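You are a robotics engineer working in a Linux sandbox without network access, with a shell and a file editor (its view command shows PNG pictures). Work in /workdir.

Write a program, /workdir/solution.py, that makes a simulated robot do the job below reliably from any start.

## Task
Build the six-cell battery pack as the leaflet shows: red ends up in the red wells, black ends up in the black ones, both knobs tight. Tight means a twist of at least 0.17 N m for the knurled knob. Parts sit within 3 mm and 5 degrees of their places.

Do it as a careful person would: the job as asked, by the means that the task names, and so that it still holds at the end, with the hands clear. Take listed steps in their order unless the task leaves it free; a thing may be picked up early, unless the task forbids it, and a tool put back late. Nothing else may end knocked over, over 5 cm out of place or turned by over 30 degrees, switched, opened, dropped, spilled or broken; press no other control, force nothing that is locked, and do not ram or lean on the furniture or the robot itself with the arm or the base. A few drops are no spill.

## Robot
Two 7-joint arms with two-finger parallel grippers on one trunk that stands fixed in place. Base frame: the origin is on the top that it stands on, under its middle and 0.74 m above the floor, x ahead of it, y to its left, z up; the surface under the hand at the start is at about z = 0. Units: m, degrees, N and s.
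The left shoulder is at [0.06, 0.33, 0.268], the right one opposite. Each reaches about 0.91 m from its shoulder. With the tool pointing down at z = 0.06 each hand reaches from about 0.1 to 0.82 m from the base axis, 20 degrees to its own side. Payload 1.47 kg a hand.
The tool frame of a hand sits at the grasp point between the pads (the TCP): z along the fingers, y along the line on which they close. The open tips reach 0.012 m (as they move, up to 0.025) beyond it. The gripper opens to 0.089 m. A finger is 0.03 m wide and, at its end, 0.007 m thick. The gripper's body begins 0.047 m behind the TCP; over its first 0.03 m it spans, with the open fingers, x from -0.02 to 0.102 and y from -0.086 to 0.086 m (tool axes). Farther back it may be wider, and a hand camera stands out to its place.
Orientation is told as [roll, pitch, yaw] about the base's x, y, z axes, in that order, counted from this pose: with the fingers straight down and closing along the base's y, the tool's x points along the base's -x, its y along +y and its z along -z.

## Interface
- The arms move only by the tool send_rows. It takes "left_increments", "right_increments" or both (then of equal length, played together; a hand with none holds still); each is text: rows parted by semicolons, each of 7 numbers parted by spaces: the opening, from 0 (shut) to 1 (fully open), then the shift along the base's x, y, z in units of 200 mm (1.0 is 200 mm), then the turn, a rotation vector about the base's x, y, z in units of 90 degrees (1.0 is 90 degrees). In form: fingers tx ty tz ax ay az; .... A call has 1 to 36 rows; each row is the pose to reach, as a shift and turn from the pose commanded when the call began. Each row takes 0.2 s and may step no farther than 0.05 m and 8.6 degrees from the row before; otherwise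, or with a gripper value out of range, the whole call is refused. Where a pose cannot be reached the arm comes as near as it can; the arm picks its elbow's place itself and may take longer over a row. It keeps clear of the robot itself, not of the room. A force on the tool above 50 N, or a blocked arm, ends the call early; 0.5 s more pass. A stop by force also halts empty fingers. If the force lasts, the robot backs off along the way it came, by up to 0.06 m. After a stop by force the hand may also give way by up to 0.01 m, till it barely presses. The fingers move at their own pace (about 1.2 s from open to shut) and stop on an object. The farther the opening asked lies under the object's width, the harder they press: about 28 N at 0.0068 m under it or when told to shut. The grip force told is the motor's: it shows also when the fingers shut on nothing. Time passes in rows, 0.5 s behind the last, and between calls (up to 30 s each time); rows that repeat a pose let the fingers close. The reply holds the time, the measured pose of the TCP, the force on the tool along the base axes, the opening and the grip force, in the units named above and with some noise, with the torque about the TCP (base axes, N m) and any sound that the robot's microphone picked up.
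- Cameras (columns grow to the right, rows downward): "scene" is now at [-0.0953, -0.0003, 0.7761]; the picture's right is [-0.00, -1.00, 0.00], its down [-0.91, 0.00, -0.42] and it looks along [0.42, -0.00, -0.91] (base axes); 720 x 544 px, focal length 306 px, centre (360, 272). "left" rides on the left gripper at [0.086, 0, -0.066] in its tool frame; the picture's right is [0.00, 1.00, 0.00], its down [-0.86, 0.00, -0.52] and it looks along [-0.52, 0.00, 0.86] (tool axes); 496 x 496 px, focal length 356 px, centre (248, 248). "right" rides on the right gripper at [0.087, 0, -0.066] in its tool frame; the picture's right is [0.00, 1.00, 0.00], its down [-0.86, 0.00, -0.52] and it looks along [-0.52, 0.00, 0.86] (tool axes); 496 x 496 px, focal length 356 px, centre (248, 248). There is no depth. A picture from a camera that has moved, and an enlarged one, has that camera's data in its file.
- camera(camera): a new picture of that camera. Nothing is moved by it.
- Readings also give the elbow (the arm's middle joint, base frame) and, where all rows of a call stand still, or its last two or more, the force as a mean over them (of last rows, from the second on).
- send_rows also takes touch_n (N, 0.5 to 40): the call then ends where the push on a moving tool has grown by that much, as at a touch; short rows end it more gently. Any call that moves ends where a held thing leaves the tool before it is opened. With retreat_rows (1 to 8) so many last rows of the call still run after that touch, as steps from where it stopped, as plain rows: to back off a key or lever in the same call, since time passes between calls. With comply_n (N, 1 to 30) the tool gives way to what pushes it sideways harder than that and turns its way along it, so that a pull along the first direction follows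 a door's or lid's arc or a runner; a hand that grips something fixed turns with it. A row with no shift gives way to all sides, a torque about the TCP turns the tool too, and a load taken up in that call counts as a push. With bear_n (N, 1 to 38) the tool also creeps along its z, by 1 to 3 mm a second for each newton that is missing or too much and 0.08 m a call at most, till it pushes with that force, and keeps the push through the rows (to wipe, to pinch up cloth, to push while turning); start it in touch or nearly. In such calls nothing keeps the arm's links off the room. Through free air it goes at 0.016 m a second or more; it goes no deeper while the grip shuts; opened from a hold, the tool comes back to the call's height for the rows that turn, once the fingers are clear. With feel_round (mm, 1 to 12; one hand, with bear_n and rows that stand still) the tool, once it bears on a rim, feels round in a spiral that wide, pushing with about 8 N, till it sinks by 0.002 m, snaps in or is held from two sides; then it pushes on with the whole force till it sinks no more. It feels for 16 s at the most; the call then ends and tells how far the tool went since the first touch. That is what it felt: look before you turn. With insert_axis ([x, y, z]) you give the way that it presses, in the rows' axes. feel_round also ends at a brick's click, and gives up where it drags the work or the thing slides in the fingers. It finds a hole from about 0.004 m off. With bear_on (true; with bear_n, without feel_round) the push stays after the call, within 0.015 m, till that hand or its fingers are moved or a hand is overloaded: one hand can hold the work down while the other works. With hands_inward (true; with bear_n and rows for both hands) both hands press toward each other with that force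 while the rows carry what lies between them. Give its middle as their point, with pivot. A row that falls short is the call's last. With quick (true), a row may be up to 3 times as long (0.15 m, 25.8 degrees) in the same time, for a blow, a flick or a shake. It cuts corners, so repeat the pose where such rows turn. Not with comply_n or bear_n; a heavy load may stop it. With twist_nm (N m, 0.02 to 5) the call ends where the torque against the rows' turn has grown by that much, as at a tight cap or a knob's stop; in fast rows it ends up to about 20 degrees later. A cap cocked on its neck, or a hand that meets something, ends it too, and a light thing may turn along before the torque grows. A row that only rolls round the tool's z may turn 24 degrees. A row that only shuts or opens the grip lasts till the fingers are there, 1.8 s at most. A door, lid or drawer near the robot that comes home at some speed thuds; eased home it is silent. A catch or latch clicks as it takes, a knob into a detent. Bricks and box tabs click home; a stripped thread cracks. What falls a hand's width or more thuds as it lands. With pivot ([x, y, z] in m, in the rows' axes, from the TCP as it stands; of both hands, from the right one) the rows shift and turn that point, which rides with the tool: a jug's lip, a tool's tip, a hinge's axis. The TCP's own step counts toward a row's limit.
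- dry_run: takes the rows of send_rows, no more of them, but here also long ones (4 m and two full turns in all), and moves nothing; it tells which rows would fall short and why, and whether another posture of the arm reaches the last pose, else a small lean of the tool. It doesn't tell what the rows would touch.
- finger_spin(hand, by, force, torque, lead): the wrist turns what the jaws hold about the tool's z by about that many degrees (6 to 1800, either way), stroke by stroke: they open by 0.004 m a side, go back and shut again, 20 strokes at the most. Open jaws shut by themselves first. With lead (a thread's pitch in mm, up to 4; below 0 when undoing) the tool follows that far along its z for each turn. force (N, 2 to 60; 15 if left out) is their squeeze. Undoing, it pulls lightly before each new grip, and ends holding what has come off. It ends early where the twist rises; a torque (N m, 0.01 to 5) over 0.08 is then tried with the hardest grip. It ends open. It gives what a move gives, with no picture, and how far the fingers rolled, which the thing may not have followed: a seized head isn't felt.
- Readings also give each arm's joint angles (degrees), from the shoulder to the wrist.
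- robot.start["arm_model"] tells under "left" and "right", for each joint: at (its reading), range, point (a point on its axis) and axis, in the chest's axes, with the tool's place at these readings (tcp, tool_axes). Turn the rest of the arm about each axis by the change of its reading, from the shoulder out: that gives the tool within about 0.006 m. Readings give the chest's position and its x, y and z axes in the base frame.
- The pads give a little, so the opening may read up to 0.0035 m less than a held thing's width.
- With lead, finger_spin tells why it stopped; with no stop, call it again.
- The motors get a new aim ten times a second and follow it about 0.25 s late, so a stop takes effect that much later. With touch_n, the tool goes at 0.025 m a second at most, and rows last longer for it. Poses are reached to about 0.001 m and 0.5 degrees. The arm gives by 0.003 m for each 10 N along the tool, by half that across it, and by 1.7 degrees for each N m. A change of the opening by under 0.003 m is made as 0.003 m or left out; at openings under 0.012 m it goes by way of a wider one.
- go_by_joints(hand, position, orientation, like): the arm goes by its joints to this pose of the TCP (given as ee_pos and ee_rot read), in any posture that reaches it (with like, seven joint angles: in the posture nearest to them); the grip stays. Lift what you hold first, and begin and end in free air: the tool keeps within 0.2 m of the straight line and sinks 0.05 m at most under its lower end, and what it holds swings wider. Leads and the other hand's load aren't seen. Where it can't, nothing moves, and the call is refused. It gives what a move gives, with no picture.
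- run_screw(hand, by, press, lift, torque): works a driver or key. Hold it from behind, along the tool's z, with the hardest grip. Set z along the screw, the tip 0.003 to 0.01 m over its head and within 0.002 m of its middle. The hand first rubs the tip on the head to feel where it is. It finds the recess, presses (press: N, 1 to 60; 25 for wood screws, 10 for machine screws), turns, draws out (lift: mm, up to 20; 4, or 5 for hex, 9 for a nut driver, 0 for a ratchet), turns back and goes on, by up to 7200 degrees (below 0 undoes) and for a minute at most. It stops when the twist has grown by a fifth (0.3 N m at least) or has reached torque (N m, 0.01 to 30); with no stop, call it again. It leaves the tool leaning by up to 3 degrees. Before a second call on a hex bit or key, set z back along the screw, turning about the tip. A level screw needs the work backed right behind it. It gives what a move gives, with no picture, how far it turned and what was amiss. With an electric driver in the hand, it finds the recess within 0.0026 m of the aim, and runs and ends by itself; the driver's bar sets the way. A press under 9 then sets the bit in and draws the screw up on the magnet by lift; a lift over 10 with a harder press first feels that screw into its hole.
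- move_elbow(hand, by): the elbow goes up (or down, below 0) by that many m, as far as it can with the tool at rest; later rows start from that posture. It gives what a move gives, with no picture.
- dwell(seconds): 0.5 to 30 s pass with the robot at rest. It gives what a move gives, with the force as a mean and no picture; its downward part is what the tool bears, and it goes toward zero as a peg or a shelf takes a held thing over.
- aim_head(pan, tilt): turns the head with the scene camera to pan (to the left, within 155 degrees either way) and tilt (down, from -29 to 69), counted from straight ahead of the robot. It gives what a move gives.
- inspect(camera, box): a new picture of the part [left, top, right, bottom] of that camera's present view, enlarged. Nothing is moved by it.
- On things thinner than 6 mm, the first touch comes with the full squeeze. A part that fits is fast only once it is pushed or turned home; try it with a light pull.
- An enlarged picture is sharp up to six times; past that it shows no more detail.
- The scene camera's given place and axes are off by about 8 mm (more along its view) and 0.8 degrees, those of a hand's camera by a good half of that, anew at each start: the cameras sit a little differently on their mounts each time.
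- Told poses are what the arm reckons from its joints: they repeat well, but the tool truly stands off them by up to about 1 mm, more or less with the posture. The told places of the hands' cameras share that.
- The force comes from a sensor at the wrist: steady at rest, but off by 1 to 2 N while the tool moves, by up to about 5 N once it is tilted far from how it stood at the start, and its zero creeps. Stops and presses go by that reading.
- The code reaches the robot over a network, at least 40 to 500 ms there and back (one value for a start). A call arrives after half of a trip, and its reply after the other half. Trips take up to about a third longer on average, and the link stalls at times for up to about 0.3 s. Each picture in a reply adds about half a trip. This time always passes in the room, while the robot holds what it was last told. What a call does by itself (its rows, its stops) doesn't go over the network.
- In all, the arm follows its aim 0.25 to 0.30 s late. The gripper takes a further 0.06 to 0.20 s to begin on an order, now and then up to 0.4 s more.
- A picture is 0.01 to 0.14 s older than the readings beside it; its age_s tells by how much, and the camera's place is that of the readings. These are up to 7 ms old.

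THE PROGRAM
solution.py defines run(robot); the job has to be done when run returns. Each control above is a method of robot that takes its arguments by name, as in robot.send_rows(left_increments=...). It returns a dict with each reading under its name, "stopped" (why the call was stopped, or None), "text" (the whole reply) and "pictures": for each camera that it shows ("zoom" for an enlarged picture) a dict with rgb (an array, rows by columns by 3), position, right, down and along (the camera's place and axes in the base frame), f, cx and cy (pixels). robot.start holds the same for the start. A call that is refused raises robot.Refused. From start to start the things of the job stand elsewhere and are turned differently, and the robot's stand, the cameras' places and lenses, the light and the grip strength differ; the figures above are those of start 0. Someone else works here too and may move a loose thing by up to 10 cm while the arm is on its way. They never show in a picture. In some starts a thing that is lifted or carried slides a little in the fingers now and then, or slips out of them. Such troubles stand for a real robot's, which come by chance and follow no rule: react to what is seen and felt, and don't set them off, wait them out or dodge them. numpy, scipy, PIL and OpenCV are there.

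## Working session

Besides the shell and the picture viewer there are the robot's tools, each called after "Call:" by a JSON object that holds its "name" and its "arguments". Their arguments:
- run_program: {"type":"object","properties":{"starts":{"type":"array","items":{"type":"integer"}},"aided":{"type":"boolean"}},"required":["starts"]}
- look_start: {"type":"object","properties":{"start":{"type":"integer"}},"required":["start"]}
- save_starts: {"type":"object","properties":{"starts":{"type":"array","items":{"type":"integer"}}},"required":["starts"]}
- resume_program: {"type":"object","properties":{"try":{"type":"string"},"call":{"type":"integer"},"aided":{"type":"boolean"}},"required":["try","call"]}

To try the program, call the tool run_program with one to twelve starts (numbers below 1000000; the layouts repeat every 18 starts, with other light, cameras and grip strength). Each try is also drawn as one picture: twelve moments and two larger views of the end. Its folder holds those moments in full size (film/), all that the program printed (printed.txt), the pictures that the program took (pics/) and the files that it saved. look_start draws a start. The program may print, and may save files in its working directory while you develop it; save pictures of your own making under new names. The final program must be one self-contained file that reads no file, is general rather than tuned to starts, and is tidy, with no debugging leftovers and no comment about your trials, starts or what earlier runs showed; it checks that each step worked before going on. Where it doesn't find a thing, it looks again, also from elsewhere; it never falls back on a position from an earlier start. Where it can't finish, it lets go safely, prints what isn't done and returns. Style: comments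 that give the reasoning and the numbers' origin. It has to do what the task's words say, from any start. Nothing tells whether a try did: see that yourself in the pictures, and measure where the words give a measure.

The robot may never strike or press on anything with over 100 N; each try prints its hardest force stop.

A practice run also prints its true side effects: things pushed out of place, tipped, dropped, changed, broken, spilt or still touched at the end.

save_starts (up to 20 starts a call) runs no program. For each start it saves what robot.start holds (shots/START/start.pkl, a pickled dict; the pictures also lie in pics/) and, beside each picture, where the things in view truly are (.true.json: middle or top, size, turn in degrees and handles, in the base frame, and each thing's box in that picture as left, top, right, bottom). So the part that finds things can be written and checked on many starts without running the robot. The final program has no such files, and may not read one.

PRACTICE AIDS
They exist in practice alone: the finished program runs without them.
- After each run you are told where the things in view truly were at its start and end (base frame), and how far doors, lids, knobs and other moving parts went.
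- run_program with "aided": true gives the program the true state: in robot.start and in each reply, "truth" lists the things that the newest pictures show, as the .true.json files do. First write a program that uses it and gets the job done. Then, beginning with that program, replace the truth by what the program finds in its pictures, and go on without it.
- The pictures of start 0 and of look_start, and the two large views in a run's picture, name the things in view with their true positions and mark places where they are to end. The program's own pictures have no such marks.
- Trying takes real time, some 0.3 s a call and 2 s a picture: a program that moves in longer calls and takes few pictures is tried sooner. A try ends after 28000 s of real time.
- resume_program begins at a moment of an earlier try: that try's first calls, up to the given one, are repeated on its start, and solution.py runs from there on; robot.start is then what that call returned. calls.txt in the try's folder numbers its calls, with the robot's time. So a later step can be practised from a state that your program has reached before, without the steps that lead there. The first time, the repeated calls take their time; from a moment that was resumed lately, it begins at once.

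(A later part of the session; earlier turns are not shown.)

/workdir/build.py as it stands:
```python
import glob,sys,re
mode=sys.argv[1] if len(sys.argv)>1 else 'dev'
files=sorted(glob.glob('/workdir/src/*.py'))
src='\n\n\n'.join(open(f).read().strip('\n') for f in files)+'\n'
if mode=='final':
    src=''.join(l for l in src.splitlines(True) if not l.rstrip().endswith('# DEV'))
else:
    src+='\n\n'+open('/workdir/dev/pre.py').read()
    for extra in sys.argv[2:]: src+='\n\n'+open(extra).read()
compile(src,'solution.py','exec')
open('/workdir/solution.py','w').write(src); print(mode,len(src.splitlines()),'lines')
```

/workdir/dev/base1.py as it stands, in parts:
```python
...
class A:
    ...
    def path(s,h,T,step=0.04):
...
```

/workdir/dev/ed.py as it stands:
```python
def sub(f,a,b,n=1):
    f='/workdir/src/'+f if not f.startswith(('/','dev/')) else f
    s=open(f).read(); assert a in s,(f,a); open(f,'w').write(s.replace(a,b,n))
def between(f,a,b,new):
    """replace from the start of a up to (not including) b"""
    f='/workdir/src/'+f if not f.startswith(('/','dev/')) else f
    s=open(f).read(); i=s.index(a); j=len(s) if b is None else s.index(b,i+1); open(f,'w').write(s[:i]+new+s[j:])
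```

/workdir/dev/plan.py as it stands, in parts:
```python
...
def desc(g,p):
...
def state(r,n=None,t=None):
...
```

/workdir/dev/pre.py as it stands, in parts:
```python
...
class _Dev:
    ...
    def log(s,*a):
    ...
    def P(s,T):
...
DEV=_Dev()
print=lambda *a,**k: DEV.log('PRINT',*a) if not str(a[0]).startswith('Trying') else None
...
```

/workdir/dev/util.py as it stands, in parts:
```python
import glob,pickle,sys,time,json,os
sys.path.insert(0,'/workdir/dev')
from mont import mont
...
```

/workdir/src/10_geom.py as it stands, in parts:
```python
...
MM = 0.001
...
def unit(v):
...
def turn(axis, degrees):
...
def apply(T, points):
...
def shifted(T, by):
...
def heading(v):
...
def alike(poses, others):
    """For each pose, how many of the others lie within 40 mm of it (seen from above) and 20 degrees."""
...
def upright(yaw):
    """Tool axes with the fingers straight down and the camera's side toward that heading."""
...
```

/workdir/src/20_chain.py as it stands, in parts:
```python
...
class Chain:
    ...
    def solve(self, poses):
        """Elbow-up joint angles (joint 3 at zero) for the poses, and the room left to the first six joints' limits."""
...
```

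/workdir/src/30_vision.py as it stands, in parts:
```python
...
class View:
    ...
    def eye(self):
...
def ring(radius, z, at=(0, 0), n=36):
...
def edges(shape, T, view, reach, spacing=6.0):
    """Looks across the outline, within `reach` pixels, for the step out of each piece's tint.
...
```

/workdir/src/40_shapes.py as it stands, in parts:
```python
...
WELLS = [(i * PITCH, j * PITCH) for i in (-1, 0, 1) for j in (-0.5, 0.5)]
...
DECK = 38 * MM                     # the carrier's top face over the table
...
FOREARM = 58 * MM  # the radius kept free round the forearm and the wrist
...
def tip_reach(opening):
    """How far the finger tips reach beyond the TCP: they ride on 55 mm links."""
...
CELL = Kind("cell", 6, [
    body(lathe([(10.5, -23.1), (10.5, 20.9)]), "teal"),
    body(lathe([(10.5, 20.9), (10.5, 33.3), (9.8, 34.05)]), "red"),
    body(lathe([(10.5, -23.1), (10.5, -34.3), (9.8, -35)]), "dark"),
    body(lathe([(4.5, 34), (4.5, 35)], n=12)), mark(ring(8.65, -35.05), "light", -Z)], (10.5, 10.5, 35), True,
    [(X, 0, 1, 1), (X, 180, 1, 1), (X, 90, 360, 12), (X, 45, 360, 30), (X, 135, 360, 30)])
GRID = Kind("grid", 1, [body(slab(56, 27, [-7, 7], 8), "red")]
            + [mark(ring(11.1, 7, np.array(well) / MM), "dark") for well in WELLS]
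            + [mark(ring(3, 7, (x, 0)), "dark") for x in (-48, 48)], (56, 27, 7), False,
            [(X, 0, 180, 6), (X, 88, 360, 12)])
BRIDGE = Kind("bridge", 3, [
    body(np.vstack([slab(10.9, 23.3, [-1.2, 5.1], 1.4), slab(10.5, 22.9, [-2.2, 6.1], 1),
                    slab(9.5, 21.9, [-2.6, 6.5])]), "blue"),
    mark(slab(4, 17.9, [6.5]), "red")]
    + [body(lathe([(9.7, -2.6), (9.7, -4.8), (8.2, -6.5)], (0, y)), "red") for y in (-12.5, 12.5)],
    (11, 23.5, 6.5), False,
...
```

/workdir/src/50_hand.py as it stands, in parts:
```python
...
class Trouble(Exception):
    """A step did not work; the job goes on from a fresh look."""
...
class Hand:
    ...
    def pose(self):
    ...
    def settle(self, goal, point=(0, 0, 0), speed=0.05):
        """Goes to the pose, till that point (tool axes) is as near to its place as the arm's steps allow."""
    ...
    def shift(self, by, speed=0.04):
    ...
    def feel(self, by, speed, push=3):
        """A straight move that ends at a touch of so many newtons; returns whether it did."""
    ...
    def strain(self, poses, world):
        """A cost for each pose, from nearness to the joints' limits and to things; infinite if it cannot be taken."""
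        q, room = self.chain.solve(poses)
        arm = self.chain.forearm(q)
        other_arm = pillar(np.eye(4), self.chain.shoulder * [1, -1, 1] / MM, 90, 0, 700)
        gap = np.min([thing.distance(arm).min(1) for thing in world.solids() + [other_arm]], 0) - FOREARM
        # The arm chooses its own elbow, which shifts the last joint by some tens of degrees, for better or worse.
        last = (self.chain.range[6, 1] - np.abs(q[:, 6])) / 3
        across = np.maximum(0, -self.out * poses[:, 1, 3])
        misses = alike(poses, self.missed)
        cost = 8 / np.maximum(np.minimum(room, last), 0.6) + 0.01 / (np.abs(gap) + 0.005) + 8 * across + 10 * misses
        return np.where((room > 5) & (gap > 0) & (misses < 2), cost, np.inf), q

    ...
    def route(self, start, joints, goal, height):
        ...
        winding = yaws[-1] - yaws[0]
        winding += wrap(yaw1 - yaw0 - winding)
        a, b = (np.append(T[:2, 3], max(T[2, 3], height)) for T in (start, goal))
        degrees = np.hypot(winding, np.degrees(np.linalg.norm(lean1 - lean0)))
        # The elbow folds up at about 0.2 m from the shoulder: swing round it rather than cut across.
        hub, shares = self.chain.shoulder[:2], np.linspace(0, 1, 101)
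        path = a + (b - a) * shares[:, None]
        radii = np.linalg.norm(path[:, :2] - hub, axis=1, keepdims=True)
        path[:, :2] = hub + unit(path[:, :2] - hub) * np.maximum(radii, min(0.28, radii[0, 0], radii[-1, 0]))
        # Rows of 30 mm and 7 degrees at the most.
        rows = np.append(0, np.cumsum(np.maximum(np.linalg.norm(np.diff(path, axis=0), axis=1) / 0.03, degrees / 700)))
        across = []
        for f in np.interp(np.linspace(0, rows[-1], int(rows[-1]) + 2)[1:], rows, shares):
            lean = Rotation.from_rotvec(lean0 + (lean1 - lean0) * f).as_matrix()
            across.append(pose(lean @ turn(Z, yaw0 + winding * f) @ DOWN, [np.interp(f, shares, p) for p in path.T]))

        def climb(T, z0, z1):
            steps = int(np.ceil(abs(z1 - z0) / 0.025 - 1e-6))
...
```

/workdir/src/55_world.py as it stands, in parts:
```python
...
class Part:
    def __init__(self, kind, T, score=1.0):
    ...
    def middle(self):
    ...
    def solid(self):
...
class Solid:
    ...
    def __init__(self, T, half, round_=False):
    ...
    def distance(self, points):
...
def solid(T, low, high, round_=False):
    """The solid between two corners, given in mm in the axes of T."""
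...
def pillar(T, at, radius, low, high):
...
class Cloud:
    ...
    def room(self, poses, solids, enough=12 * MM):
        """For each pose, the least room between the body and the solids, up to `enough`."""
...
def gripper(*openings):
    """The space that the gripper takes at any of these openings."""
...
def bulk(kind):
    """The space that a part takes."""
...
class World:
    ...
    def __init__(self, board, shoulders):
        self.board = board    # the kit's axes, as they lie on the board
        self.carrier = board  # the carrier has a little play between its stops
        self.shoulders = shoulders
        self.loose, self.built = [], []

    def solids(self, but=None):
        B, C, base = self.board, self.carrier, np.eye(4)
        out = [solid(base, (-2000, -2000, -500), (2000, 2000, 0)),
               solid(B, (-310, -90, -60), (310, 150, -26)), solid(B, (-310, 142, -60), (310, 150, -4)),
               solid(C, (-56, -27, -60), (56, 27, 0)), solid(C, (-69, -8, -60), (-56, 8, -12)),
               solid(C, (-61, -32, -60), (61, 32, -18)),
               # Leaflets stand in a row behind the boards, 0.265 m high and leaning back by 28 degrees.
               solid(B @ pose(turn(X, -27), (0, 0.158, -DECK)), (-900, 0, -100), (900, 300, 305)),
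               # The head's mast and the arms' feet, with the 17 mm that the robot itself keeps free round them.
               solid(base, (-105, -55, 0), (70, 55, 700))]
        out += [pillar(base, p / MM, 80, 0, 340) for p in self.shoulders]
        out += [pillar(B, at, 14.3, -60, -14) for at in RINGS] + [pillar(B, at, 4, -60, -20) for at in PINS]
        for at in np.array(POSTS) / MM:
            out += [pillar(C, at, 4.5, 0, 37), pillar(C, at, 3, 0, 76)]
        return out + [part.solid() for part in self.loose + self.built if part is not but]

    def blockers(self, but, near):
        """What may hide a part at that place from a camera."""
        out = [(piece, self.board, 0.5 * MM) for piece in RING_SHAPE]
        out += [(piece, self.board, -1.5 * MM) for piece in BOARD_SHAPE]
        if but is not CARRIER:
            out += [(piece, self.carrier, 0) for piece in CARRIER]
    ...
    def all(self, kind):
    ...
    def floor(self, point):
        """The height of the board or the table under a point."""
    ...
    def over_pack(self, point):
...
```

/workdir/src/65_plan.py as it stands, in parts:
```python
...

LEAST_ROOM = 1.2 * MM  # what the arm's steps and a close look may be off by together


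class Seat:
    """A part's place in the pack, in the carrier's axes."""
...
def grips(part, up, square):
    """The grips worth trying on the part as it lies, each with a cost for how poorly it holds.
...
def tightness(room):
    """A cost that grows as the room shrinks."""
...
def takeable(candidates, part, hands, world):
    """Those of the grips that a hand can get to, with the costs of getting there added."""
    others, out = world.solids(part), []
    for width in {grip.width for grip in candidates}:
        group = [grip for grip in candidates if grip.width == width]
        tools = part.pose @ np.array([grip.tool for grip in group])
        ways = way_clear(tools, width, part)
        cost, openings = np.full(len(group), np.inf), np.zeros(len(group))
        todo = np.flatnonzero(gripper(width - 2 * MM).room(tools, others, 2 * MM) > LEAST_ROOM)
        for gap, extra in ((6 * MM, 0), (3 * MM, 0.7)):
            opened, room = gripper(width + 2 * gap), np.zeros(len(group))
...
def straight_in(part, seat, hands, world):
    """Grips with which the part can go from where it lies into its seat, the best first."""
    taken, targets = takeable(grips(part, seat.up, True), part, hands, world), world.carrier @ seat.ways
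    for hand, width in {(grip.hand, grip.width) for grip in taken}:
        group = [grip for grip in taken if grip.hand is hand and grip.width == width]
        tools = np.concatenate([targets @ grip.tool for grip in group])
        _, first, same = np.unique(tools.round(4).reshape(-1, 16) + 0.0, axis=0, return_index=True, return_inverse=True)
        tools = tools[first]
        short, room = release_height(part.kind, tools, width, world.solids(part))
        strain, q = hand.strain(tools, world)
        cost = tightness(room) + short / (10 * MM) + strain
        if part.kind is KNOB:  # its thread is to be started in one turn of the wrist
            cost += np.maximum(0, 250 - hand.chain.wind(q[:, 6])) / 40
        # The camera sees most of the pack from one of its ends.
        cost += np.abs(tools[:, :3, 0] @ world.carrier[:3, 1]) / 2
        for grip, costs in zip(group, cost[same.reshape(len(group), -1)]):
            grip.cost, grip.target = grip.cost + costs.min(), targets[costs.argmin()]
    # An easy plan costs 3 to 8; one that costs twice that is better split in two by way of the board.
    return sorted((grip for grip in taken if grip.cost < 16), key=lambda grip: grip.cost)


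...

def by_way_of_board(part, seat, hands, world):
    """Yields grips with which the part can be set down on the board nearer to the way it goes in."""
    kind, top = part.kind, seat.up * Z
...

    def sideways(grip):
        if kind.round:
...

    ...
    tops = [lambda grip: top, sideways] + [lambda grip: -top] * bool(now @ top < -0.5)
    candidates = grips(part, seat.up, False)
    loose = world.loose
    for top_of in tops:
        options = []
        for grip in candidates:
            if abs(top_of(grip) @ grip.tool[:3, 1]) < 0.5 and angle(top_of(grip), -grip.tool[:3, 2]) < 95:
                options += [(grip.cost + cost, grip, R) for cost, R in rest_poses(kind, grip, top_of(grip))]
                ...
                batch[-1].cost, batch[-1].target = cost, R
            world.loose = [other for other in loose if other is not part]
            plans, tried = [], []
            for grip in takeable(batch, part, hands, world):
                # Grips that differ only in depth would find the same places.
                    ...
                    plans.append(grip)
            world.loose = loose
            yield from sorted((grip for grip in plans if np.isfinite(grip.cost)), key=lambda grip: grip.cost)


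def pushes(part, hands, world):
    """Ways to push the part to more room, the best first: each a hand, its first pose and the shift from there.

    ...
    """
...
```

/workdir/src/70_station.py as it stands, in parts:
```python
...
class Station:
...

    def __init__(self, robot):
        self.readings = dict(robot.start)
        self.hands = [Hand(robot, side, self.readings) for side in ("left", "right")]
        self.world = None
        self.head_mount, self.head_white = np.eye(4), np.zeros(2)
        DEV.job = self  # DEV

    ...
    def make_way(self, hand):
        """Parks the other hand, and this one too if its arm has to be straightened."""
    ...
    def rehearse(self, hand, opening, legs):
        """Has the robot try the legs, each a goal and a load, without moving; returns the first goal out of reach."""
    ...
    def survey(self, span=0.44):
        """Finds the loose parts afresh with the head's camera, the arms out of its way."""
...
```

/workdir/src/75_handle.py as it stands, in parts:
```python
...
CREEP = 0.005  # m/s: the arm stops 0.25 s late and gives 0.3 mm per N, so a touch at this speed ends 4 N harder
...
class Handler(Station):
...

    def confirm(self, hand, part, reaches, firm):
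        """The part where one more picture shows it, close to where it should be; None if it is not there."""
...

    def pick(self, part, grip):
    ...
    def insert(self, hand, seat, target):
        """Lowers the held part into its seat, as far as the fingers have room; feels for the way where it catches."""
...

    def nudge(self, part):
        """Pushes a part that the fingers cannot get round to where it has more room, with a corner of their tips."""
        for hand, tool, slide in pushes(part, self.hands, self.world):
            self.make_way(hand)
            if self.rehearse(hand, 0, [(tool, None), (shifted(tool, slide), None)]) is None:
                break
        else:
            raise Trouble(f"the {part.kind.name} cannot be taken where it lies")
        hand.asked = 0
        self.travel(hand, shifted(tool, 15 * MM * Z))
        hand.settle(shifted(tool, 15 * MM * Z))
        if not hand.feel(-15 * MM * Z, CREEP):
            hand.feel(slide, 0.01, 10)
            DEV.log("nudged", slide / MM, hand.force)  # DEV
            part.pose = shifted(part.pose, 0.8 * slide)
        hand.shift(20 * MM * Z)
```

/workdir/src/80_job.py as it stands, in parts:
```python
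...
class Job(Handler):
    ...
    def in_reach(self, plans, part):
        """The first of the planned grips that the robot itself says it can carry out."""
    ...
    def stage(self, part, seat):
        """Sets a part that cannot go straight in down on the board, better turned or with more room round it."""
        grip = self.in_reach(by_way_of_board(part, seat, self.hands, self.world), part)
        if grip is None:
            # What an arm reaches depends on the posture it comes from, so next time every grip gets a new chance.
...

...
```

```bash
cd /workdir; export OMP_NUM_THREADS=1; cat > /tmp/e2.py <<'EOF'
import sys; sys.path.insert(0,'/workdir/dev')
from ed import *
between('65_plan.py','def pushes(part',None,'''def push_starts(part, way):
    """Yields poses from which the shut fingers can push the part that way, how far off it they are, and a cost.

    They push with their flat side. Leaning in their own plane, they dip one corner of their tips into narrow gaps.
    """
    points, aside = apply(part.pose, bulk(part.kind).points), np.cross(Z, way)
    low, top = points[:, 2].min(), points[:, 2].max()
    ahead, beside = ((points - part.middle) @ axis for axis in (way, aside))
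    starts = []
    for offset in np.array([0, -10, 10]) * MM:
        # A finger is 32 mm wide, and its knuckle stands 14 mm off the shut fingers' middle.
        back, met = (ahead[np.abs(beside - offset) < width].min(initial=0) for width in (25 * MM, 5 * MM))
        starts += [(part.middle + offset * aside + (back - 17 * MM) * way, height, lean, met - back + 10 * MM)
                   for height in np.array([4, 8, 15]) * MM for lean in (-20, 0, 20, 40) if low + height < top - 5 * MM]
    if part.kind is GRID and part.tilt < 10:  # a corner fits 6 mm deep into its holes
        starts += [(apply(part.pose, (*well, 0)), 8 * MM, 40, 3 * MM) for well in WELLS]
    for (at, height, lean, gap), side in itertools.product(starts, (90, -90)):
        R = upright(heading(way) + side) @ turn(Y, lean)
        corner = (-15.75 * MM * np.sign(lean), 0, tip_reach(0))
        yield pose(R, (*at[:2], low + height) - R @ corner), gap, (abs((at - part.middle) @ aside) + height) / (8 * MM)


def pushes(part, hands, world):
    """Ways to push the part 25 mm toward where it can be taken, the best first: a hand, its pose and its shift."""
    world, points = world.without(part), apply(part.pose, bulk(part.kind).points)
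    others, some_grips, options = world.solids(), grips(part, 1, False)[::7], []
    for way in ring(1, 0, n=12) if not world.over_pack(part.middle) else ():
        gaps = np.array([[thing.distance(points + by * MM * way).min() for thing in others] for by in (0, 8, 16, 25)])
        blocked = (gaps < np.minimum(gaps[0], 4 * MM) - MM).any()
        if blocked or world.floor(part.middle + 40 * MM * way) != world.floor(part.middle):
            continue
        tools, travel, cost = map(np.array, zip(*push_starts(part, way)))
        slides = (travel + 25 * MM)[:, None] * way
        cost += tightness(np.min([gripper(0).room([shifted(T, share * by) for T, by in zip(tools, slides)], others)
                                  for share in (0, 0.5, 1)], 0))
        if np.isfinite(cost).any():
            # What counts is how many good grips there are afterwards; failing any, how much room.
            after = takeable(some_grips, Part(part.kind, shifted(part.pose, 25 * MM * way)), hands, world)
            cost += (10 * MM / (np.maximum(gaps[-1], 0) + 10 * MM)).sum()
            cost -= np.log(0.001 + sum(grip.cost ** -2 for grip in after))
            for hand in hands:
                options += zip(cost + hand.strain(tools, world)[0], itertools.repeat(hand), tools, slides)
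    return [push for cost, *push in sorted(options, key=lambda option: option[0]) if np.isfinite(cost)]
''')
sub('55_world.py','''    def solids(self, but=None):''','''    def without(self, part):
        world = copy.copy(self)
        world.loose = [other for other in self.loose if other is not part]
        return world

    def solids(self):''')
sub('55_world.py','for part in self.loose + self.built if part is not but]\n\n    def blockers','for part in self.loose + self.built]\n\n    def blockers')
sub('65_plan.py','others, out = world.solids(part), []','others, out = world.without(part).solids(), []')
sub('65_plan.py','width, world.solids(part))','width, world.without(part).solids())')
sub('65_plan.py','''    candidates = grips(part, seat.up, False)
    loose = world.loose
''','''    candidates, world = grips(part, seat.up, False), world.without(part)
''')
sub('65_plan.py','''            world.loose = [other for other in loose if other is not part]
''','')
sub('65_plan.py','''            world.loose = loose
''','')
between('75_handle.py','    def nudge(self',None,'''    def nudge(self, part):
        """Pushes a part that the fingers cannot get round; a push that did not move it is not tried twice."""
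        for hand, tool, slide in pushes(part, self.hands, self.world)[:150]:
            push = np.append(part.middle, 20 * MM * unit(slide))
            if any(np.linalg.norm(push - done) < 8 * MM for done in self.pushed) or alike(tool[None], hand.missed):
                continue
            self.make_way(hand)
            if self.rehearse(hand, 0, [(tool, None), (shifted(tool, slide), None)]) is None:
                break
            hand.missed.append(tool)
        else:
            self.pushed.clear()
            raise Trouble(f"the {part.kind.name} cannot be taken where it lies")
        self.pushed.append(push)
        hand.asked = 0
        self.travel(hand, shifted(tool, 20 * MM * Z))
        hand.settle(shifted(tool, 20 * MM * Z))
        if not hand.feel(-20 * MM * Z, CREEP):
            hand.feel(slide, 0.01, 10)
            DEV.log("nudged", slide / MM, hand.force)  # DEV
            hand.shift(-3 * MM * unit(slide))
        hand.shift(25 * MM * Z)
        self.survey()
''')
sub('75_handle.py','''    def confirm(self''','''    def __init__(self, robot):
        super().__init__(robot)
        self.pushed = []  # where a part lay, and which way it was pushed

    def confirm(self''')
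# keep the open gripper off the shoulders' housings
sub('70_station.py','''        options = []
        for hand in hands:
            strain, q''','''        # At these heights the open fingers (86 mm) pass the shoulders' housings (115 mm).
        cost[np.min([np.linalg.norm((poses[:, :3, 3] - p)[:, :2], axis=1) for p in world.shoulders], 0) < 0.22] = np.inf
        options = []
        for hand in hands:
            strain, q''')
sub('50_hand.py','''        path[:, :2] = hub + unit(path[:, :2] - hub) * np.maximum(radii, min(0.28, radii[0, 0], radii[-1, 0]))
''','''        widening = np.linalg.norm(b - a) + degrees / 500
        least = np.minimum(radii[0] + widening * shares, radii[-1] + widening * shares[::-1]).clip(0, 0.28)
        path[:, :2] = hub + unit(path[:, :2] - hub) * np.maximum(radii, least[:, None])
''')
EOF
python3 /tmp/e2.py; grep -n "solids(" src/*.py | grep -v "solids()"; cat > /tmp/p3.py <<'EOF'
import sys; sys.path.insert(0,'/workdir/dev')
from plan import *
def show(run,n,pick):
    w,hands=state(run,n); p=pick(w); print(run,DEV.P(p.pose))
    for step in range(3):
        t=time.process_time(); P=pushes(p,hands,w); print(len(P),'%.1fs'%(time.process_time()-t))
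        seen=set()
        for h,T,s in P:
            k=(h.side,round(heading(s)))
            if k not in seen and len(seen)<5: seen.add(k); print('   ',h.side[0],(s*1e3).round(),DEV.P(T),h.chain.solve(T)[0][0].round())
        if not P: break
        p.pose=shifted(p.pose,25*MM*unit(P[0][2]))
        seat=Seat('c',p.kind,WELLS[1],13,22)
        G=list(itertools.islice(by_way_of_board(p,seat,hands,w),3)); print(' ->',DEV.P(p.pose),[desc(g,p) for g in G[:2]])
        if G and G[0].cost<10: break
show('018_start25',102,lambda w:[p for p in w.all(CELL) if 45<p.tilt<135][0])
show('018_start27',356,lambda w:[p for p in w.all(BRIDGE) if 45<p.tilt<135][0])
show('018_start25',102,lambda w:w.all(GRID)[0])
EOF
python3 /tmp/p3.py
```

```text
src/55_world.py:125:    def solids(self):
018_start25 (189.3 316.0 9.7|y179.8 t89.6)
25 1.9s
    r [23. 39.  0.] (157.6 273.6 31.6|y-30.0 t160.0) [76. 39.  0. 98. 30. 41. 84.]
    r [ 0. 35.  0.] (183.0 263.9 42.6|y-0.0 t160.0) [72. 44.  0. 85. 22. 59. 59.]
    r [-23.  39.   0.] (210.1 267.3 42.6|y30.0 t160.0) [71. 54.  0. 65. 13. 76. 36.]
    l [-38.  22.   0.] (226.4 299.0 36.1|y-120.0 t140.0) [ -19.   -7.    0.  166.   30.   57. -164.]
    l [-23.  39.   0.] (218.9 272.4 43.1|y-150.0 t140.0) [  -2.   -4.    0.  161.   20.   61. -168.]
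 -> (201.8 337.6 9.7|y179.8 t89.6) ['l c12.9 w21 gap6 lean+49/+0 yaw-90 -> (370 29 t0) lean-39/+0 yaw-88', 'l c20.4 w21 gap6 lean+59/+0 yaw-90 -> (350 29 t0) lean-29/+0 yaw-58']
80 2.5s
    r [23. 39.  0.] (170.1 295.2 31.6|y-30.0 t160.0) [75. 43.  0. 91. 28. 44. 85.]
    r [ 0. 35.  0.] (205.7 285.5 43.1|y180.0 t140.0) [  64.   61.    0.   59.   36.   82. -128.]
    l [-38.  22.   0.] (238.9 320.7 32.1|y-120.0 t140.0) [ -23.   -2.    0.  162.   28.   57. -165.]
    r [-23.  39.   0.] (222.6 289.0 42.6|y30.0 t160.0) [71. 62.  0. 51. 13. 82. 37.]
    l [-40. -23.   0.] (241.6 356.1 32.1|y120.0 t140.0) [ 19.  -3.   0. 163. -31.  56. 164.]
 -> (214.3 359.3 9.7|y179.8 t89.6) ['l c11.1 w21 gap6 lean+39/+0 yaw-90 -> (370 29 t0) lean-49/+0 yaw-88', 'l c12.2 w21 gap6 lean+49/+0 yaw-90 -> (370 29 t0) lean-39/+0 yaw-88']
237 4.6s
    r [23. 39.  0.] (182.6 316.9 31.6|y-30.0 t160.0) [74. 47.  0. 83. 27. 48. 86.]
    r [ 0. 35.  0.] (208.0 307.2 31.6|y-0.0 t160.0) [71. 56.  0. 66. 21. 67. 61.]
    r [-23.  39.   0.] (240.6 313.8 31.8|y30.0 t180.0) [74. 53.  0. 71.  0. 56. 44.]
    r [40. 23.  0.] (178.4 334.1 32.1|y120.0 t140.0) [  76.   43.    0.   96.   72.   28. -106.]
    l [-23. -39.   0.] (244.0 402.9 32.1|y150.0 t140.0) [ -2.   3.   0. 156. -23.  59. 167.]
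 -> (226.8 380.9 9.7|y179.8 t89.6) ['l c10.5 w21 gap6 lean-29/+0 yaw89 -> (370 -30 t0) lean+59/+0 yaw-88', 'l c11.0 w21 gap6 lean+39/+0 yaw-90 -> (370 29 t0) lean-49/+0 yaw-88']
018_start27 (450.2 -304.4 10.3|y-107.3 t51.9)
2 0.4s
    r [ -0. -40.   0.] (443.9 -269.5 40.9|y180.0 t160.0) [   8.   17.    0.  127.    3.   56. -175.]
 -> (450.2 -329.4 10.3|y-107.3 t51.9) []
2 0.4s
    r [ -0. -40.   0.] (443.9 -294.5 40.9|y180.0 t160.0) [   4.   17.    0.  127.    2.   55. -177.]
 -> (450.2 -354.4 10.3|y-107.3 t51.9) []
103 0.8s
    r [-20. -35.   0.] (454.6 -319.1 34.3|y-30.0 t140.0) [   6.    6.    0.  152. -117.   25.  149.]
    r [-26.  45.   0.] (459.3 -397.8 34.3|y30.0 t140.0) [ -17.    8.    0.  150.  104.   29. -145.]
    l [-20. -35.   0.] (454.6 -319.1 34.3|y-30.0 t140.0) [ 60.  56.   0.  77. -59.  22.  81.]
    r [ 0. 40.  0.] (456.5 -389.3 33.9|y180.0 t160.0) [  2.   8.   0. 152.  66.  -1. 116.]
    r [ -0. -40.   0.] (446.4 -319.5 34.3|y-0.0 t140.0) [  3.  20.   0. 169.   3. -50.   1.]
 -> (437.7 -376.1 10.3|y-107.3 t51.9) ['r c7.0 w47 gap6 lean-29/+0 yaw-106 -> (399 -80 t11) lean+9/+0 yaw90', 'r c7.0 w47 gap6 lean-29/+0 yaw-106 -> (399 -100 t0) lean+21/+0 yaw59']
018_start25 (380.7 -182.9 18.7|y95.3 t0.0)
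185 1.5s
    r [-28.   0.   0.] (368.2 -187.9 48.8|y90.0 t140.0) [   7.    1.    0.  155.   69.   43. -144.]
    r [-24. -14.   0.] (366.3 -180.7 48.8|y-60.0 t140.0) [ 46.   7.   0. 146. -51.  53. 148.]
    r [-24.  14.   0.] (366.3 -187.4 48.8|y60.0 t140.0) [  18.   -6.    0.  164.  109.   27. -146.]
    l [-28.   0.   0.] (368.2 -180.1 48.8|y-90.0 t140.0) [  58.   29.    0.  116.   91.   20. -117.]
    l [-24. -14.   0.] (366.3 -180.7 48.8|y-60.0 t140.0) [ 58.  32.   0. 130.  -3. -22.   1.]
 -> (355.7 -182.9 18.7|y95.3 t0.0) ['r c9.0 w54 gap6 lean+0/+0 yaw95 -> (350 -130 t0) lean+0/+0 yaw89', 'r c9.3 w54 gap6 lean-9/+0 yaw95 -> (350 -130 t0) lean-9/+0 yaw89']
```

```bash
cd /workdir; export OMP_NUM_THREADS=1; cat > /tmp/p4.py <<'EOF'
import sys; sys.path.insert(0,'/workdir/dev')
from plan import *
w,hands=state('018_start25',102); h=hands[0]
for lean in (0,-10,-20,-30,-35):
  for x in (183,200,220):
    T=pose(upright(0)@turn(Y,lean),(x*MM,0.264,0.043)); q,room=h.chain.solve(T)
    print(lean,x,q[0].round(),room.round(),h.strain(T[None],w)[0],gripper(0).room(T,w.solids())*1e3)
EOF
python3 /tmp/p4.py
```

```text
0 183 [ 28. -78.   0. 196.  -0.  62.  28.] [-15.] [inf] [-2.023]
0 200 [ 25. -61.   0. 192.  -0.  49.  25.] [-11.] [inf] [6.209]
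0 220 [ 22. -47.   0. 188.  -0.  39.  22.] [-7.] [inf] [6.209]
-10 183 [ 23. -47.   0. 186.   5.  51.  20.] [-5.] [inf] [4.415]
-10 200 [ 21. -40.   0. 183.   5.  46.  17.] [-2.] [inf] [4.415]
-10 220 [ 19. -33.   0. 179.   5.  43.  15.] [2.] [inf] [4.415]
-20 183 [ 19. -31.   0. 178.   8.  52.  13.] [3.] [inf] [3.428]
-20 200 [ 18. -26.   0. 175.   8.  50.  12.] [6.] [inf] [3.428]
-20 220 [ 17. -21.   0. 171.   7.  49.  11.] [10.] [inf] [3.428]
-30 183 [ 17. -17.   0. 170.  10.  57.   9.] [11.] [inf] [3.28]
-30 200 [ 16. -14.   0. 167.   9.  56.   8.] [14.] [1.056] [3.28]
-30 220 [ 14. -10.   0. 163.   9.  56.   8.] [18.] [0.701] [3.28]
-35 183 [ 15. -11.   0. 166.  10.  60.   8.] [15.] [0.925] [0.047]
-35 200 [ 14.  -8.   0. 163.  10.  60.   7.] [18.] [0.68] [3.522]
-35 220 [ 13.  -5.   0. 159.   9.  60.   7.] [22.] [0.561] [3.522]
```

```bash
cd /workdir; export OMP_NUM_THREADS=1; cat > /tmp/e3.py <<'EOF'
import sys; sys.path.insert(0,'/workdir/dev')
from ed import *
sub('65_plan.py','for lean in (-20, 0, 20, 40) if low + height < top - 5 * MM]','for lean in (-33, -20, 0, 20, 40)\n                   if low + height < top - 5 * MM]')
between('55_world.py','        self.shoulders = shoulders\n','        out += [pillar(B, at, 14.3','''        self.shoulders = shoulders
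        # The arms' feet, with the 17 mm that the robot itself keeps free round them.
        self.feet = [pillar(np.eye(4), p / MM, 80, 0, 340) for p in shoulders]
        self.leaflets = 158 * MM  # at the nearest, they stand 8 mm behind the board
        self.loose, self.built = [], []

    def without(self, part, leeway=0.0):
        """The world as it is without the part, and with the leaflets that much farther back."""
        world = copy.copy(self)
        world.loose = [other for other in self.loose if other is not part]
        world.leaflets += leeway
        return world

    def solids(self):
        """What a hand has to keep clear of: the table first, then the board, then the rest."""
        B, C, base = self.board, self.carrier, np.eye(4)
        out = [solid(base, (-2000, -2000, -500), (2000, 2000, 0)),
               solid(B, (-310, -90, -60), (310, 150, -26)), solid(B, (-310, 142, -60), (310, 150, -4)),
               solid(C, (-56, -27, -60), (56, 27, 0)), solid(C, (-69, -8, -60), (-56, 8, -12)),
               solid(C, (-61, -32, -60), (61, 32, -18)),
               # Leaflets stand in a row behind the boards, 0.265 m high and leaning back by 28 degrees.
               solid(B @ pose(turn(X, -27), (0, self.leaflets, -DECK)), (-900, 0, -100), (900, 300, 305)),
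               solid(base, (-105, -55, 0), (70, 55, 700)), *self.feet]  # the head's mast
''')
sub('50_hand.py','''        gap = np.min([thing.distance(arm).min(1) for thing in world.solids() + [other_arm]], 0) - FOREARM
''','''        things = [thing for thing in world.solids() if thing not in world.feet] + [other_arm]
        gap = np.min([thing.distance(arm).min(1) for thing in things], 0) - FOREARM
''')
sub('65_plan.py','def by_way_of_board(part, seat, hands, world):','def by_way_of_board(part, seat, hands, world, leeway=0.0):')
sub('65_plan.py','for grip in takeable(batch, part, hands, world):','for grip in takeable(batch, part, hands, world.without(part, leeway)):')
sub('65_plan.py','world, points = world.without(part), apply','world, points = world.without(part, LEEWAY), apply')
sub('65_plan.py','''may be off by together
''','''may be off by together
LEEWAY = 25 * MM       # the leaflets mostly stand this much farther back than they may, and have gaps between them
''')
sub('80_job.py','''        grip = self.in_reach(by_way_of_board(part, seat, self.hands, self.world), part)
''','''        # As a last resort the hand feels its way down where a leaflet may stand.
        plans = (by_way_of_board(part, seat, self.hands, self.world, leeway) for leeway in (0, LEEWAY))
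        grip = self.in_reach(itertools.chain.from_iterable(plans), part)
''')
EOF
python3 /tmp/e3.py; sed -i 's/by_way_of_board(p,seat,hands,w),3/by_way_of_board(p,seat,hands,w,LEEWAY),3/' /tmp/p3.py; cat >> /tmp/p3.py <<'EOF'
w,hands=state('018_start27',356); p=[p for p in w.all(BRIDGE) if 45<p.tilt<135][0]
print([desc(g,p) for g in itertools.islice(by_way_of_board(p,Seat('c',p.kind,WELLS[1],13,22),hands,w,LEEWAY),5)])
EOF
python3 /tmp/p3.py
```

```text
018_start25 (189.3 316.0 9.7|y179.8 t89.6)
43 2.5s
    r [23. 39.  0.] (157.6 273.6 31.6|y-30.0 t160.0) [76. 39.  0. 98. 30. 41. 84.]
    l [35. 20.  0.] (156.7 285.2 36.3|y-60.0 t147.0) [ 43. -20.   0. 175. -11.  57.  -9.]
    l [30. 52.  0.] (154.6 275.3 43.3|y-30.0 t147.0) [ 30. -19.   0. 172.   0.  60.   0.]
    l [ 0. 35.  0.] (189.6 263.9 43.3|y-0.0 t147.0) [ 16. -12.   0. 166.  10.  58.   8.]
    r [ 0. 35.  0.] (189.6 263.9 43.3|y-0.0 t147.0) [67. 50.  0. 77. 32. 71. 52.]
 -> (201.8 337.6 9.7|y179.8 t89.6) ['l c10.7 w21 gap6 lean+39/+0 yaw-90 -> (370 29 t0) lean-49/+0 yaw-88', 'l c12.7 w21 gap6 lean+49/+0 yaw-90 -> (370 29 t0) lean-39/+0 yaw-88']
121 3.0s
    l [ 38. -22.   0.] (166.8 358.2 32.3|y60.0 t147.0) [-37. -19.   0. 175.  15.  56.  11.]
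    l [ 0. 35.  0.] (202.1 285.5 43.3|y-0.0 t147.0) [ 10. -11.   0. 165.   6.  59.   5.]
    r [23. 39.  0.] (170.1 295.2 31.6|y-30.0 t160.0) [75. 43.  0. 91. 28. 44. 85.]
    l [30. 52.  0.] (167.1 296.9 43.3|y-30.0 t147.0) [ 24. -18.   0. 172.  -4.  60.  -3.]
    l [-23.  39.   0.] (228.3 292.3 43.3|y30.0 t147.0) [ -3.  -9.   0. 164.  17.  57.  13.]
 -> (223.5 325.1 9.7|y179.8 t89.6) ['l c10.3 w21 gap6 lean+39/+0 yaw-90 -> (370 29 t0) lean-49/+0 yaw-88', 'l c11.3 w21 gap6 lean+49/+0 yaw-90 -> (370 29 t0) lean-39/+0 yaw-88']
223 3.3s
    l [-38.  22.   0.] (258.8 305.1 32.3|y60.0 t147.0) [-14.  -7.   0. 164.  30.  51.  21.]
    l [ 0. 35.  0.] (223.8 273.0 43.3|y-0.0 t147.0) [ 12.  -6.   0. 160.   7.  59.   6.]
    l [-23.  39.   0.] (250.0 279.8 43.3|y30.0 t147.0) [ -1.  -6.   0. 160.  19.  57.  15.]
    r [40. 23.  0.] (187.6 299.9 32.1|y120.0 t140.0) [  74.   39.    0.  103.   76.   28. -113.]
    l [18. 30.  0.] (206.1 274.4 43.3|y-30.0 t147.0) [ 25.  -9.   0. 163.  -3.  59.  -3.]
 -> (201.8 337.6 9.7|y179.8 t89.6) ['l c10.7 w21 gap6 lean+39/+0 yaw-90 -> (370 29 t0) lean-49/+0 yaw-88', 'l c12.7 w21 gap6 lean+49/+0 yaw-90 -> (370 29 t0) lean-39/+0 yaw-88']
018_start27 (450.2 -304.4 10.3|y-107.3 t51.9)
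28 0.9s
    r [ 18. -30.   0.] (420.3 -273.1 41.6|y-150.0 t147.0) [ 12.   1.   0. 155. 126.  12.  38.]
    l [ 20. -34.   0.] (423.7 -271.1 40.9|y-150.0 t160.0) [  53.   66.    0.   47.   21.   71. -105.]
    r [ 31. -18.   0.] (410.2 -288.6 40.9|y60.0 t160.0) [ 14.   9.   0. 141. -20.  47. -31.]
    l [ 31. -18.   0.] (415.3 -279.8 41.3|y-120.0 t140.0) [  51.   53.    0.   77.   54.   48. -106.]
    r [ -0. -40.   0.] (443.9 -269.5 40.9|y180.0 t160.0) [   8.   17.    0.  127.    3.   56. -175.]
 -> (462.7 -326.1 10.3|y-107.3 t51.9) ['r c6.9 w47 gap6 lean-29/+0 yaw-106 -> (399 -80 t11) lean+9/+0 yaw90', 'r c6.9 w47 gap6 lean-29/+0 yaw-106 -> (399 -100 t0) lean+21/+0 yaw59']
018_start25 (380.7 -182.9 18.7|y95.3 t0.0)
221 1.6s
    r [-28.   0.   0.] (368.2 -187.9 48.8|y90.0 t140.0) [   7.    1.    0.  155.   69.   43. -144.]
    r [-24. -14.   0.] (366.3 -180.7 48.8|y-60.0 t140.0) [ 46.   7.   0. 146. -51.  53. 148.]
    r [-24.  14.   0.] (366.3 -187.4 48.8|y60.0 t140.0) [  18.   -6.    0.  164.  109.   27. -146.]
    l [-28.   0.   0.] (368.2 -180.1 48.8|y-90.0 t140.0) [  58.   29.    0.  116.   91.   20. -117.]
    l [-24. -14.   0.] (366.3 -180.7 48.8|y-60.0 t140.0) [ 58.  32.   0. 130.  -3. -22.   1.]
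 -> (355.7 -182.9 18.7|y95.3 t0.0) ['r c8.8 w54 gap6 lean+0/+0 yaw95 -> (350 -130 t0) lean+0/+0 yaw89', 'r c9.2 w54 gap6 lean-9/+0 yaw95 -> (350 -130 t0) lean-9/+0 yaw89']
['r c6.4 w47 gap6 lean-29/+0 yaw-106 -> (399 -80 t11) lean+9/+0 yaw90', 'r c6.5 w47 gap6 lean-29/+0 yaw-106 -> (399 -100 t0) lean+21/+0 yaw59', 'r c6.7 w47 gap6 lean+29/+0 yaw73 -> (399 -120 t11) lean-9/+0 yaw60', 'r c6.8 w47 gap6 lean+29/+0 yaw73 -> (399 -120 t0) lean-21/+0 yaw89', 'r c6.8 w47 gap6 lean+19/+0 yaw73 -> (379 -220 t0) lean-31/+0 yaw89']
```

```bash
cd /workdir; export OMP_NUM_THREADS=1; cat > /tmp/e4.py <<'EOF'
import sys; sys.path.insert(0,'/workdir/dev')
from ed import *
between('65_plan.py','''        closings = [turn(Z, a) @ unit(level''','''        steepest = tool_axes''','''        closings = [turn(Z, a) @ unit(level * [1, 1, 0]) for a in range(0, 360, 15)] + [Z, -Z]
    else:
        closings = [s * axis for axis, half in zip(np.eye(3), kind.half) if half < 0.03 for s in (1, -1)]
    out = []
    for closing in closings:
        c = R @ closing
        if abs(c[2]) > 0.6:
            continue
        # Where the pads can touch: a line along a round part, a square within its end, or a face less its edges.
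        half, width = kind.half * (1 - np.abs(closing)), 2 * kind.half @ np.abs(closing)
        if kind.round:
            half, width = (0.6 * half, width) if closing[2] else (kind.half * Z, 2 * kind.half[0])
        half = np.maximum(half - 0.7 * MM, 0)
        spacing = (1 if kind.round else 2) * MM
        touch = np.array(list(itertools.product(*(np.linspace(-h, h, 1 + int(2 * h / spacing)) for h in half))))
        if kind is BRIDGE:
            touch = touch[touch[:, 2] > -2.6 * MM]
''')
EOF
python3 /tmp/e4.py; sed -n 30,75p src/65_plan.py;  python3 /tmp/p3.py 2>&1 | head -22
```

```text
        self.tool, self.width, self.cost = tool, width, cost
        self.hand = self.opening = self.way_out = None
        self.target = None  # the part's pose where it is to be put


def grips(part, up, square):
    """The grips worth trying on the part as it lies, each with a cost for how poorly it holds.

    In a square grip the fingers lie along the part's axis and come from the end that is to be on top.
    """
    kind, R = part.kind, part.pose[:3, :3]
    if kind.round:
        level = R.T @ np.cross(Z, R[:, 2]) if abs(R[2, 2]) < 0.999 else R.T @ X
        closings = [turn(Z, a) @ unit(level * [1, 1, 0]) for a in range(0, 360, 15)] + [Z, -Z]
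    else:
        closings = [s * axis for axis, half in zip(np.eye(3), kind.half) if half < 0.03 for s in (1, -1)]
    out = []
    for closing in closings:
        c = R @ closing
        if abs(c[2]) > 0.6:
            continue
        # Where the pads can touch: a line along a round part, a square within its end, or a face less its edges.
        half, width = kind.half * (1 - np.abs(closing)), 2 * kind.half @ np.abs(closing)
        if kind.round:
            half, width = (0.6 * half, width) if closing[2] else (kind.half * Z, 2 * kind.half[0])
        half = np.maximum(half - 0.7 * MM, 0)
        spacing = (1 if kind.round else 2) * MM
        touch = np.array(list(itertools.product(*(np.linspace(-h, h, 1 + int(2 * h / spacing)) for h in half))))
        if kind is BRIDGE:
            touch = touch[touch[:, 2] > -2.6 * MM]
        steepest = tool_axes(closing, -R[2])[:, 1]
        alongs = [turn(closing, lean) @ steepest for lean in range(-70, 71, 10)]
        if square or abs(closing[2]) < 0.5:
            alongs = [a for a in alongs if angle(a, -up * Z) > 3 and not square] + [-up * Z] * bool(abs(closing[2]) < 0.5)
        for along in alongs:
            lean = angle(R @ along, -Z)
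            if lean > 71:
                continue
            axes = tool_axes(along, closing)
            x, _, z = (touch @ axes).T
            step = max(4 * MM, np.ptp(x) / 8)
            # Held far from its middle, a part would turn in the fingers when it meets the pack.
            steps = int(min(np.ptp(x) / 2 + 8 * MM, (0 if kind.round else 30 * MM) if square else 1) / step)
            for u in step * np.arange(-steps, steps + 1):
                under = np.abs(x - u) < 13 * MM
                for depth in np.array([5, 7, 9, 11, 14, 20]) * MM if under.any() else ():
018_start25 (189.3 316.0 9.7|y179.8 t89.6)
43 2.6s
    l [ 0. 35.  0.] (189.6 263.9 43.3|y-0.0 t147.0) [ 16. -12.   0. 166.  10.  58.   8.]
    r [23. 39.  0.] (157.6 273.6 31.6|y-30.0 t160.0) [76. 39.  0. 98. 30. 41. 84.]
    l [-23.  39.   0.] (215.8 270.6 43.3|y30.0 t147.0) [  1. -12.   0. 166.  20.  56.  16.]
    l [30. 52.  0.] (154.6 275.3 43.3|y-30.0 t147.0) [ 30. -19.   0. 172.   0.  60.   0.]
    l [35. 20.  0.] (156.7 285.2 36.3|y-60.0 t147.0) [ 43. -20.   0. 175. -11.  57.  -9.]
 -> (189.3 341.0 9.7|y179.8 t89.6) ['l c12.1 w21 gap3 lean+39/+0 yaw-90 -> (370 29 t0) lean-49/+0 yaw-88', 'l c14.3 w21 gap6 lean+49/+0 yaw-90 -> (370 29 t0) lean-39/+0 yaw-88']
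160 4.2s
    l [-23.  39.   0.] (215.8 295.6 36.3|y30.0 t147.0) [ -4. -10.   0. 166.  17.  55.  12.]
    l [-38.  22.   0.] (224.6 320.9 32.3|y60.0 t147.0) [-20. -12.   0. 169.  26.  52.  18.]
    l [23. 39.  0.] (163.3 295.3 36.3|y-30.0 t147.0) [ 24. -17.   0. 172.  -4.  58.  -3.]
    l [ 0. 35.  0.] (189.6 288.9 36.3|y-0.0 t147.0) [ 10. -12.   0. 167.   6.  57.   5.]
    l [ 23. -39.   0.] (163.3 386.6 32.3|y30.0 t147.0) [-29. -14.   0. 170.   0.  56.   0.]
 -> (176.8 362.6 9.7|y179.8 t89.6) ['l c11.8 w21 gap6 lean+39/+0 yaw-90 -> (370 29 t0) lean-49/+0 yaw-88', 'l c16.3 w21 gap6 lean+49/+0 yaw-90 -> (370 29 t0) lean-39/+0 yaw-88']
99 3.2s
    l [ 23. -39.   0.] (150.8 408.3 32.3|y30.0 t147.0) [-36. -13.   0. 170.  -4.  56.  -3.]
    l [ -0. -35.   0.] (177.1 414.7 32.3|y-0.0 t147.0) [-21. -11.   0. 168. -14.  55. -10.]
    l [ 0. 35.  0.] (177.1 310.5 32.3|y-0.0 t147.0) [  5. -13.   0. 170.   3.  56.   2.]
    l [-23.  39.   0.] (203.3 317.3 32.3|y30.0 t147.0) [-10. -11.   0. 168.  13.  55.  10.]
    l [-23. -39.   0.] (203.4 408.0 32.3|y-30.0 t147.0) [ -6. -11.   0. 169. -24.  53. -17.]
 -> (189.3 341.0 9.7|y179.8 t89.6) ['l c12.1 w21 gap3 lean+39/+0 yaw-90 -> (370 29 t0) lean-49/+0 yaw-88', 'l c14.3 w21 gap6 lean+49/+0 yaw-90 -> (370 29 t0) lean-39/+0 yaw-88']
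```

```bash
cd /workdir; ls; wc -l src/*; python3 build.py dev; wc -l solution.py; ls runs | tail -30
```

```text
build.py
dev
pics
runs
shots
solution.py
src
start0
   101 src/10_geom.py
    65 src/20_chain.py
   257 src/30_vision.py
   100 src/40_shapes.py
    85 src/45_calib.py
   222 src/50_hand.py
   176 src/55_world.py
   179 src/60_find.py
   288 src/65_plan.py
   226 src/70_station.py
   232 src/75_handle.py
   215 src/80_job.py
  2146 total
dev 2215 lines
2215 solution.py
010_start17
011_start17
012_start17
013_start17
014_start0
014_start10
014_start7
014_start8
015_start7
016_start7
017_start21
017_start22
017_start29
017_start30
017_start36
017_start43
018_start20
018_start23
018_start24
018_start25
018_start27
018_start31
018_start32
018_start33
018_start34
018_start37
018_start40
018_start54
019_start25
019_start7
```

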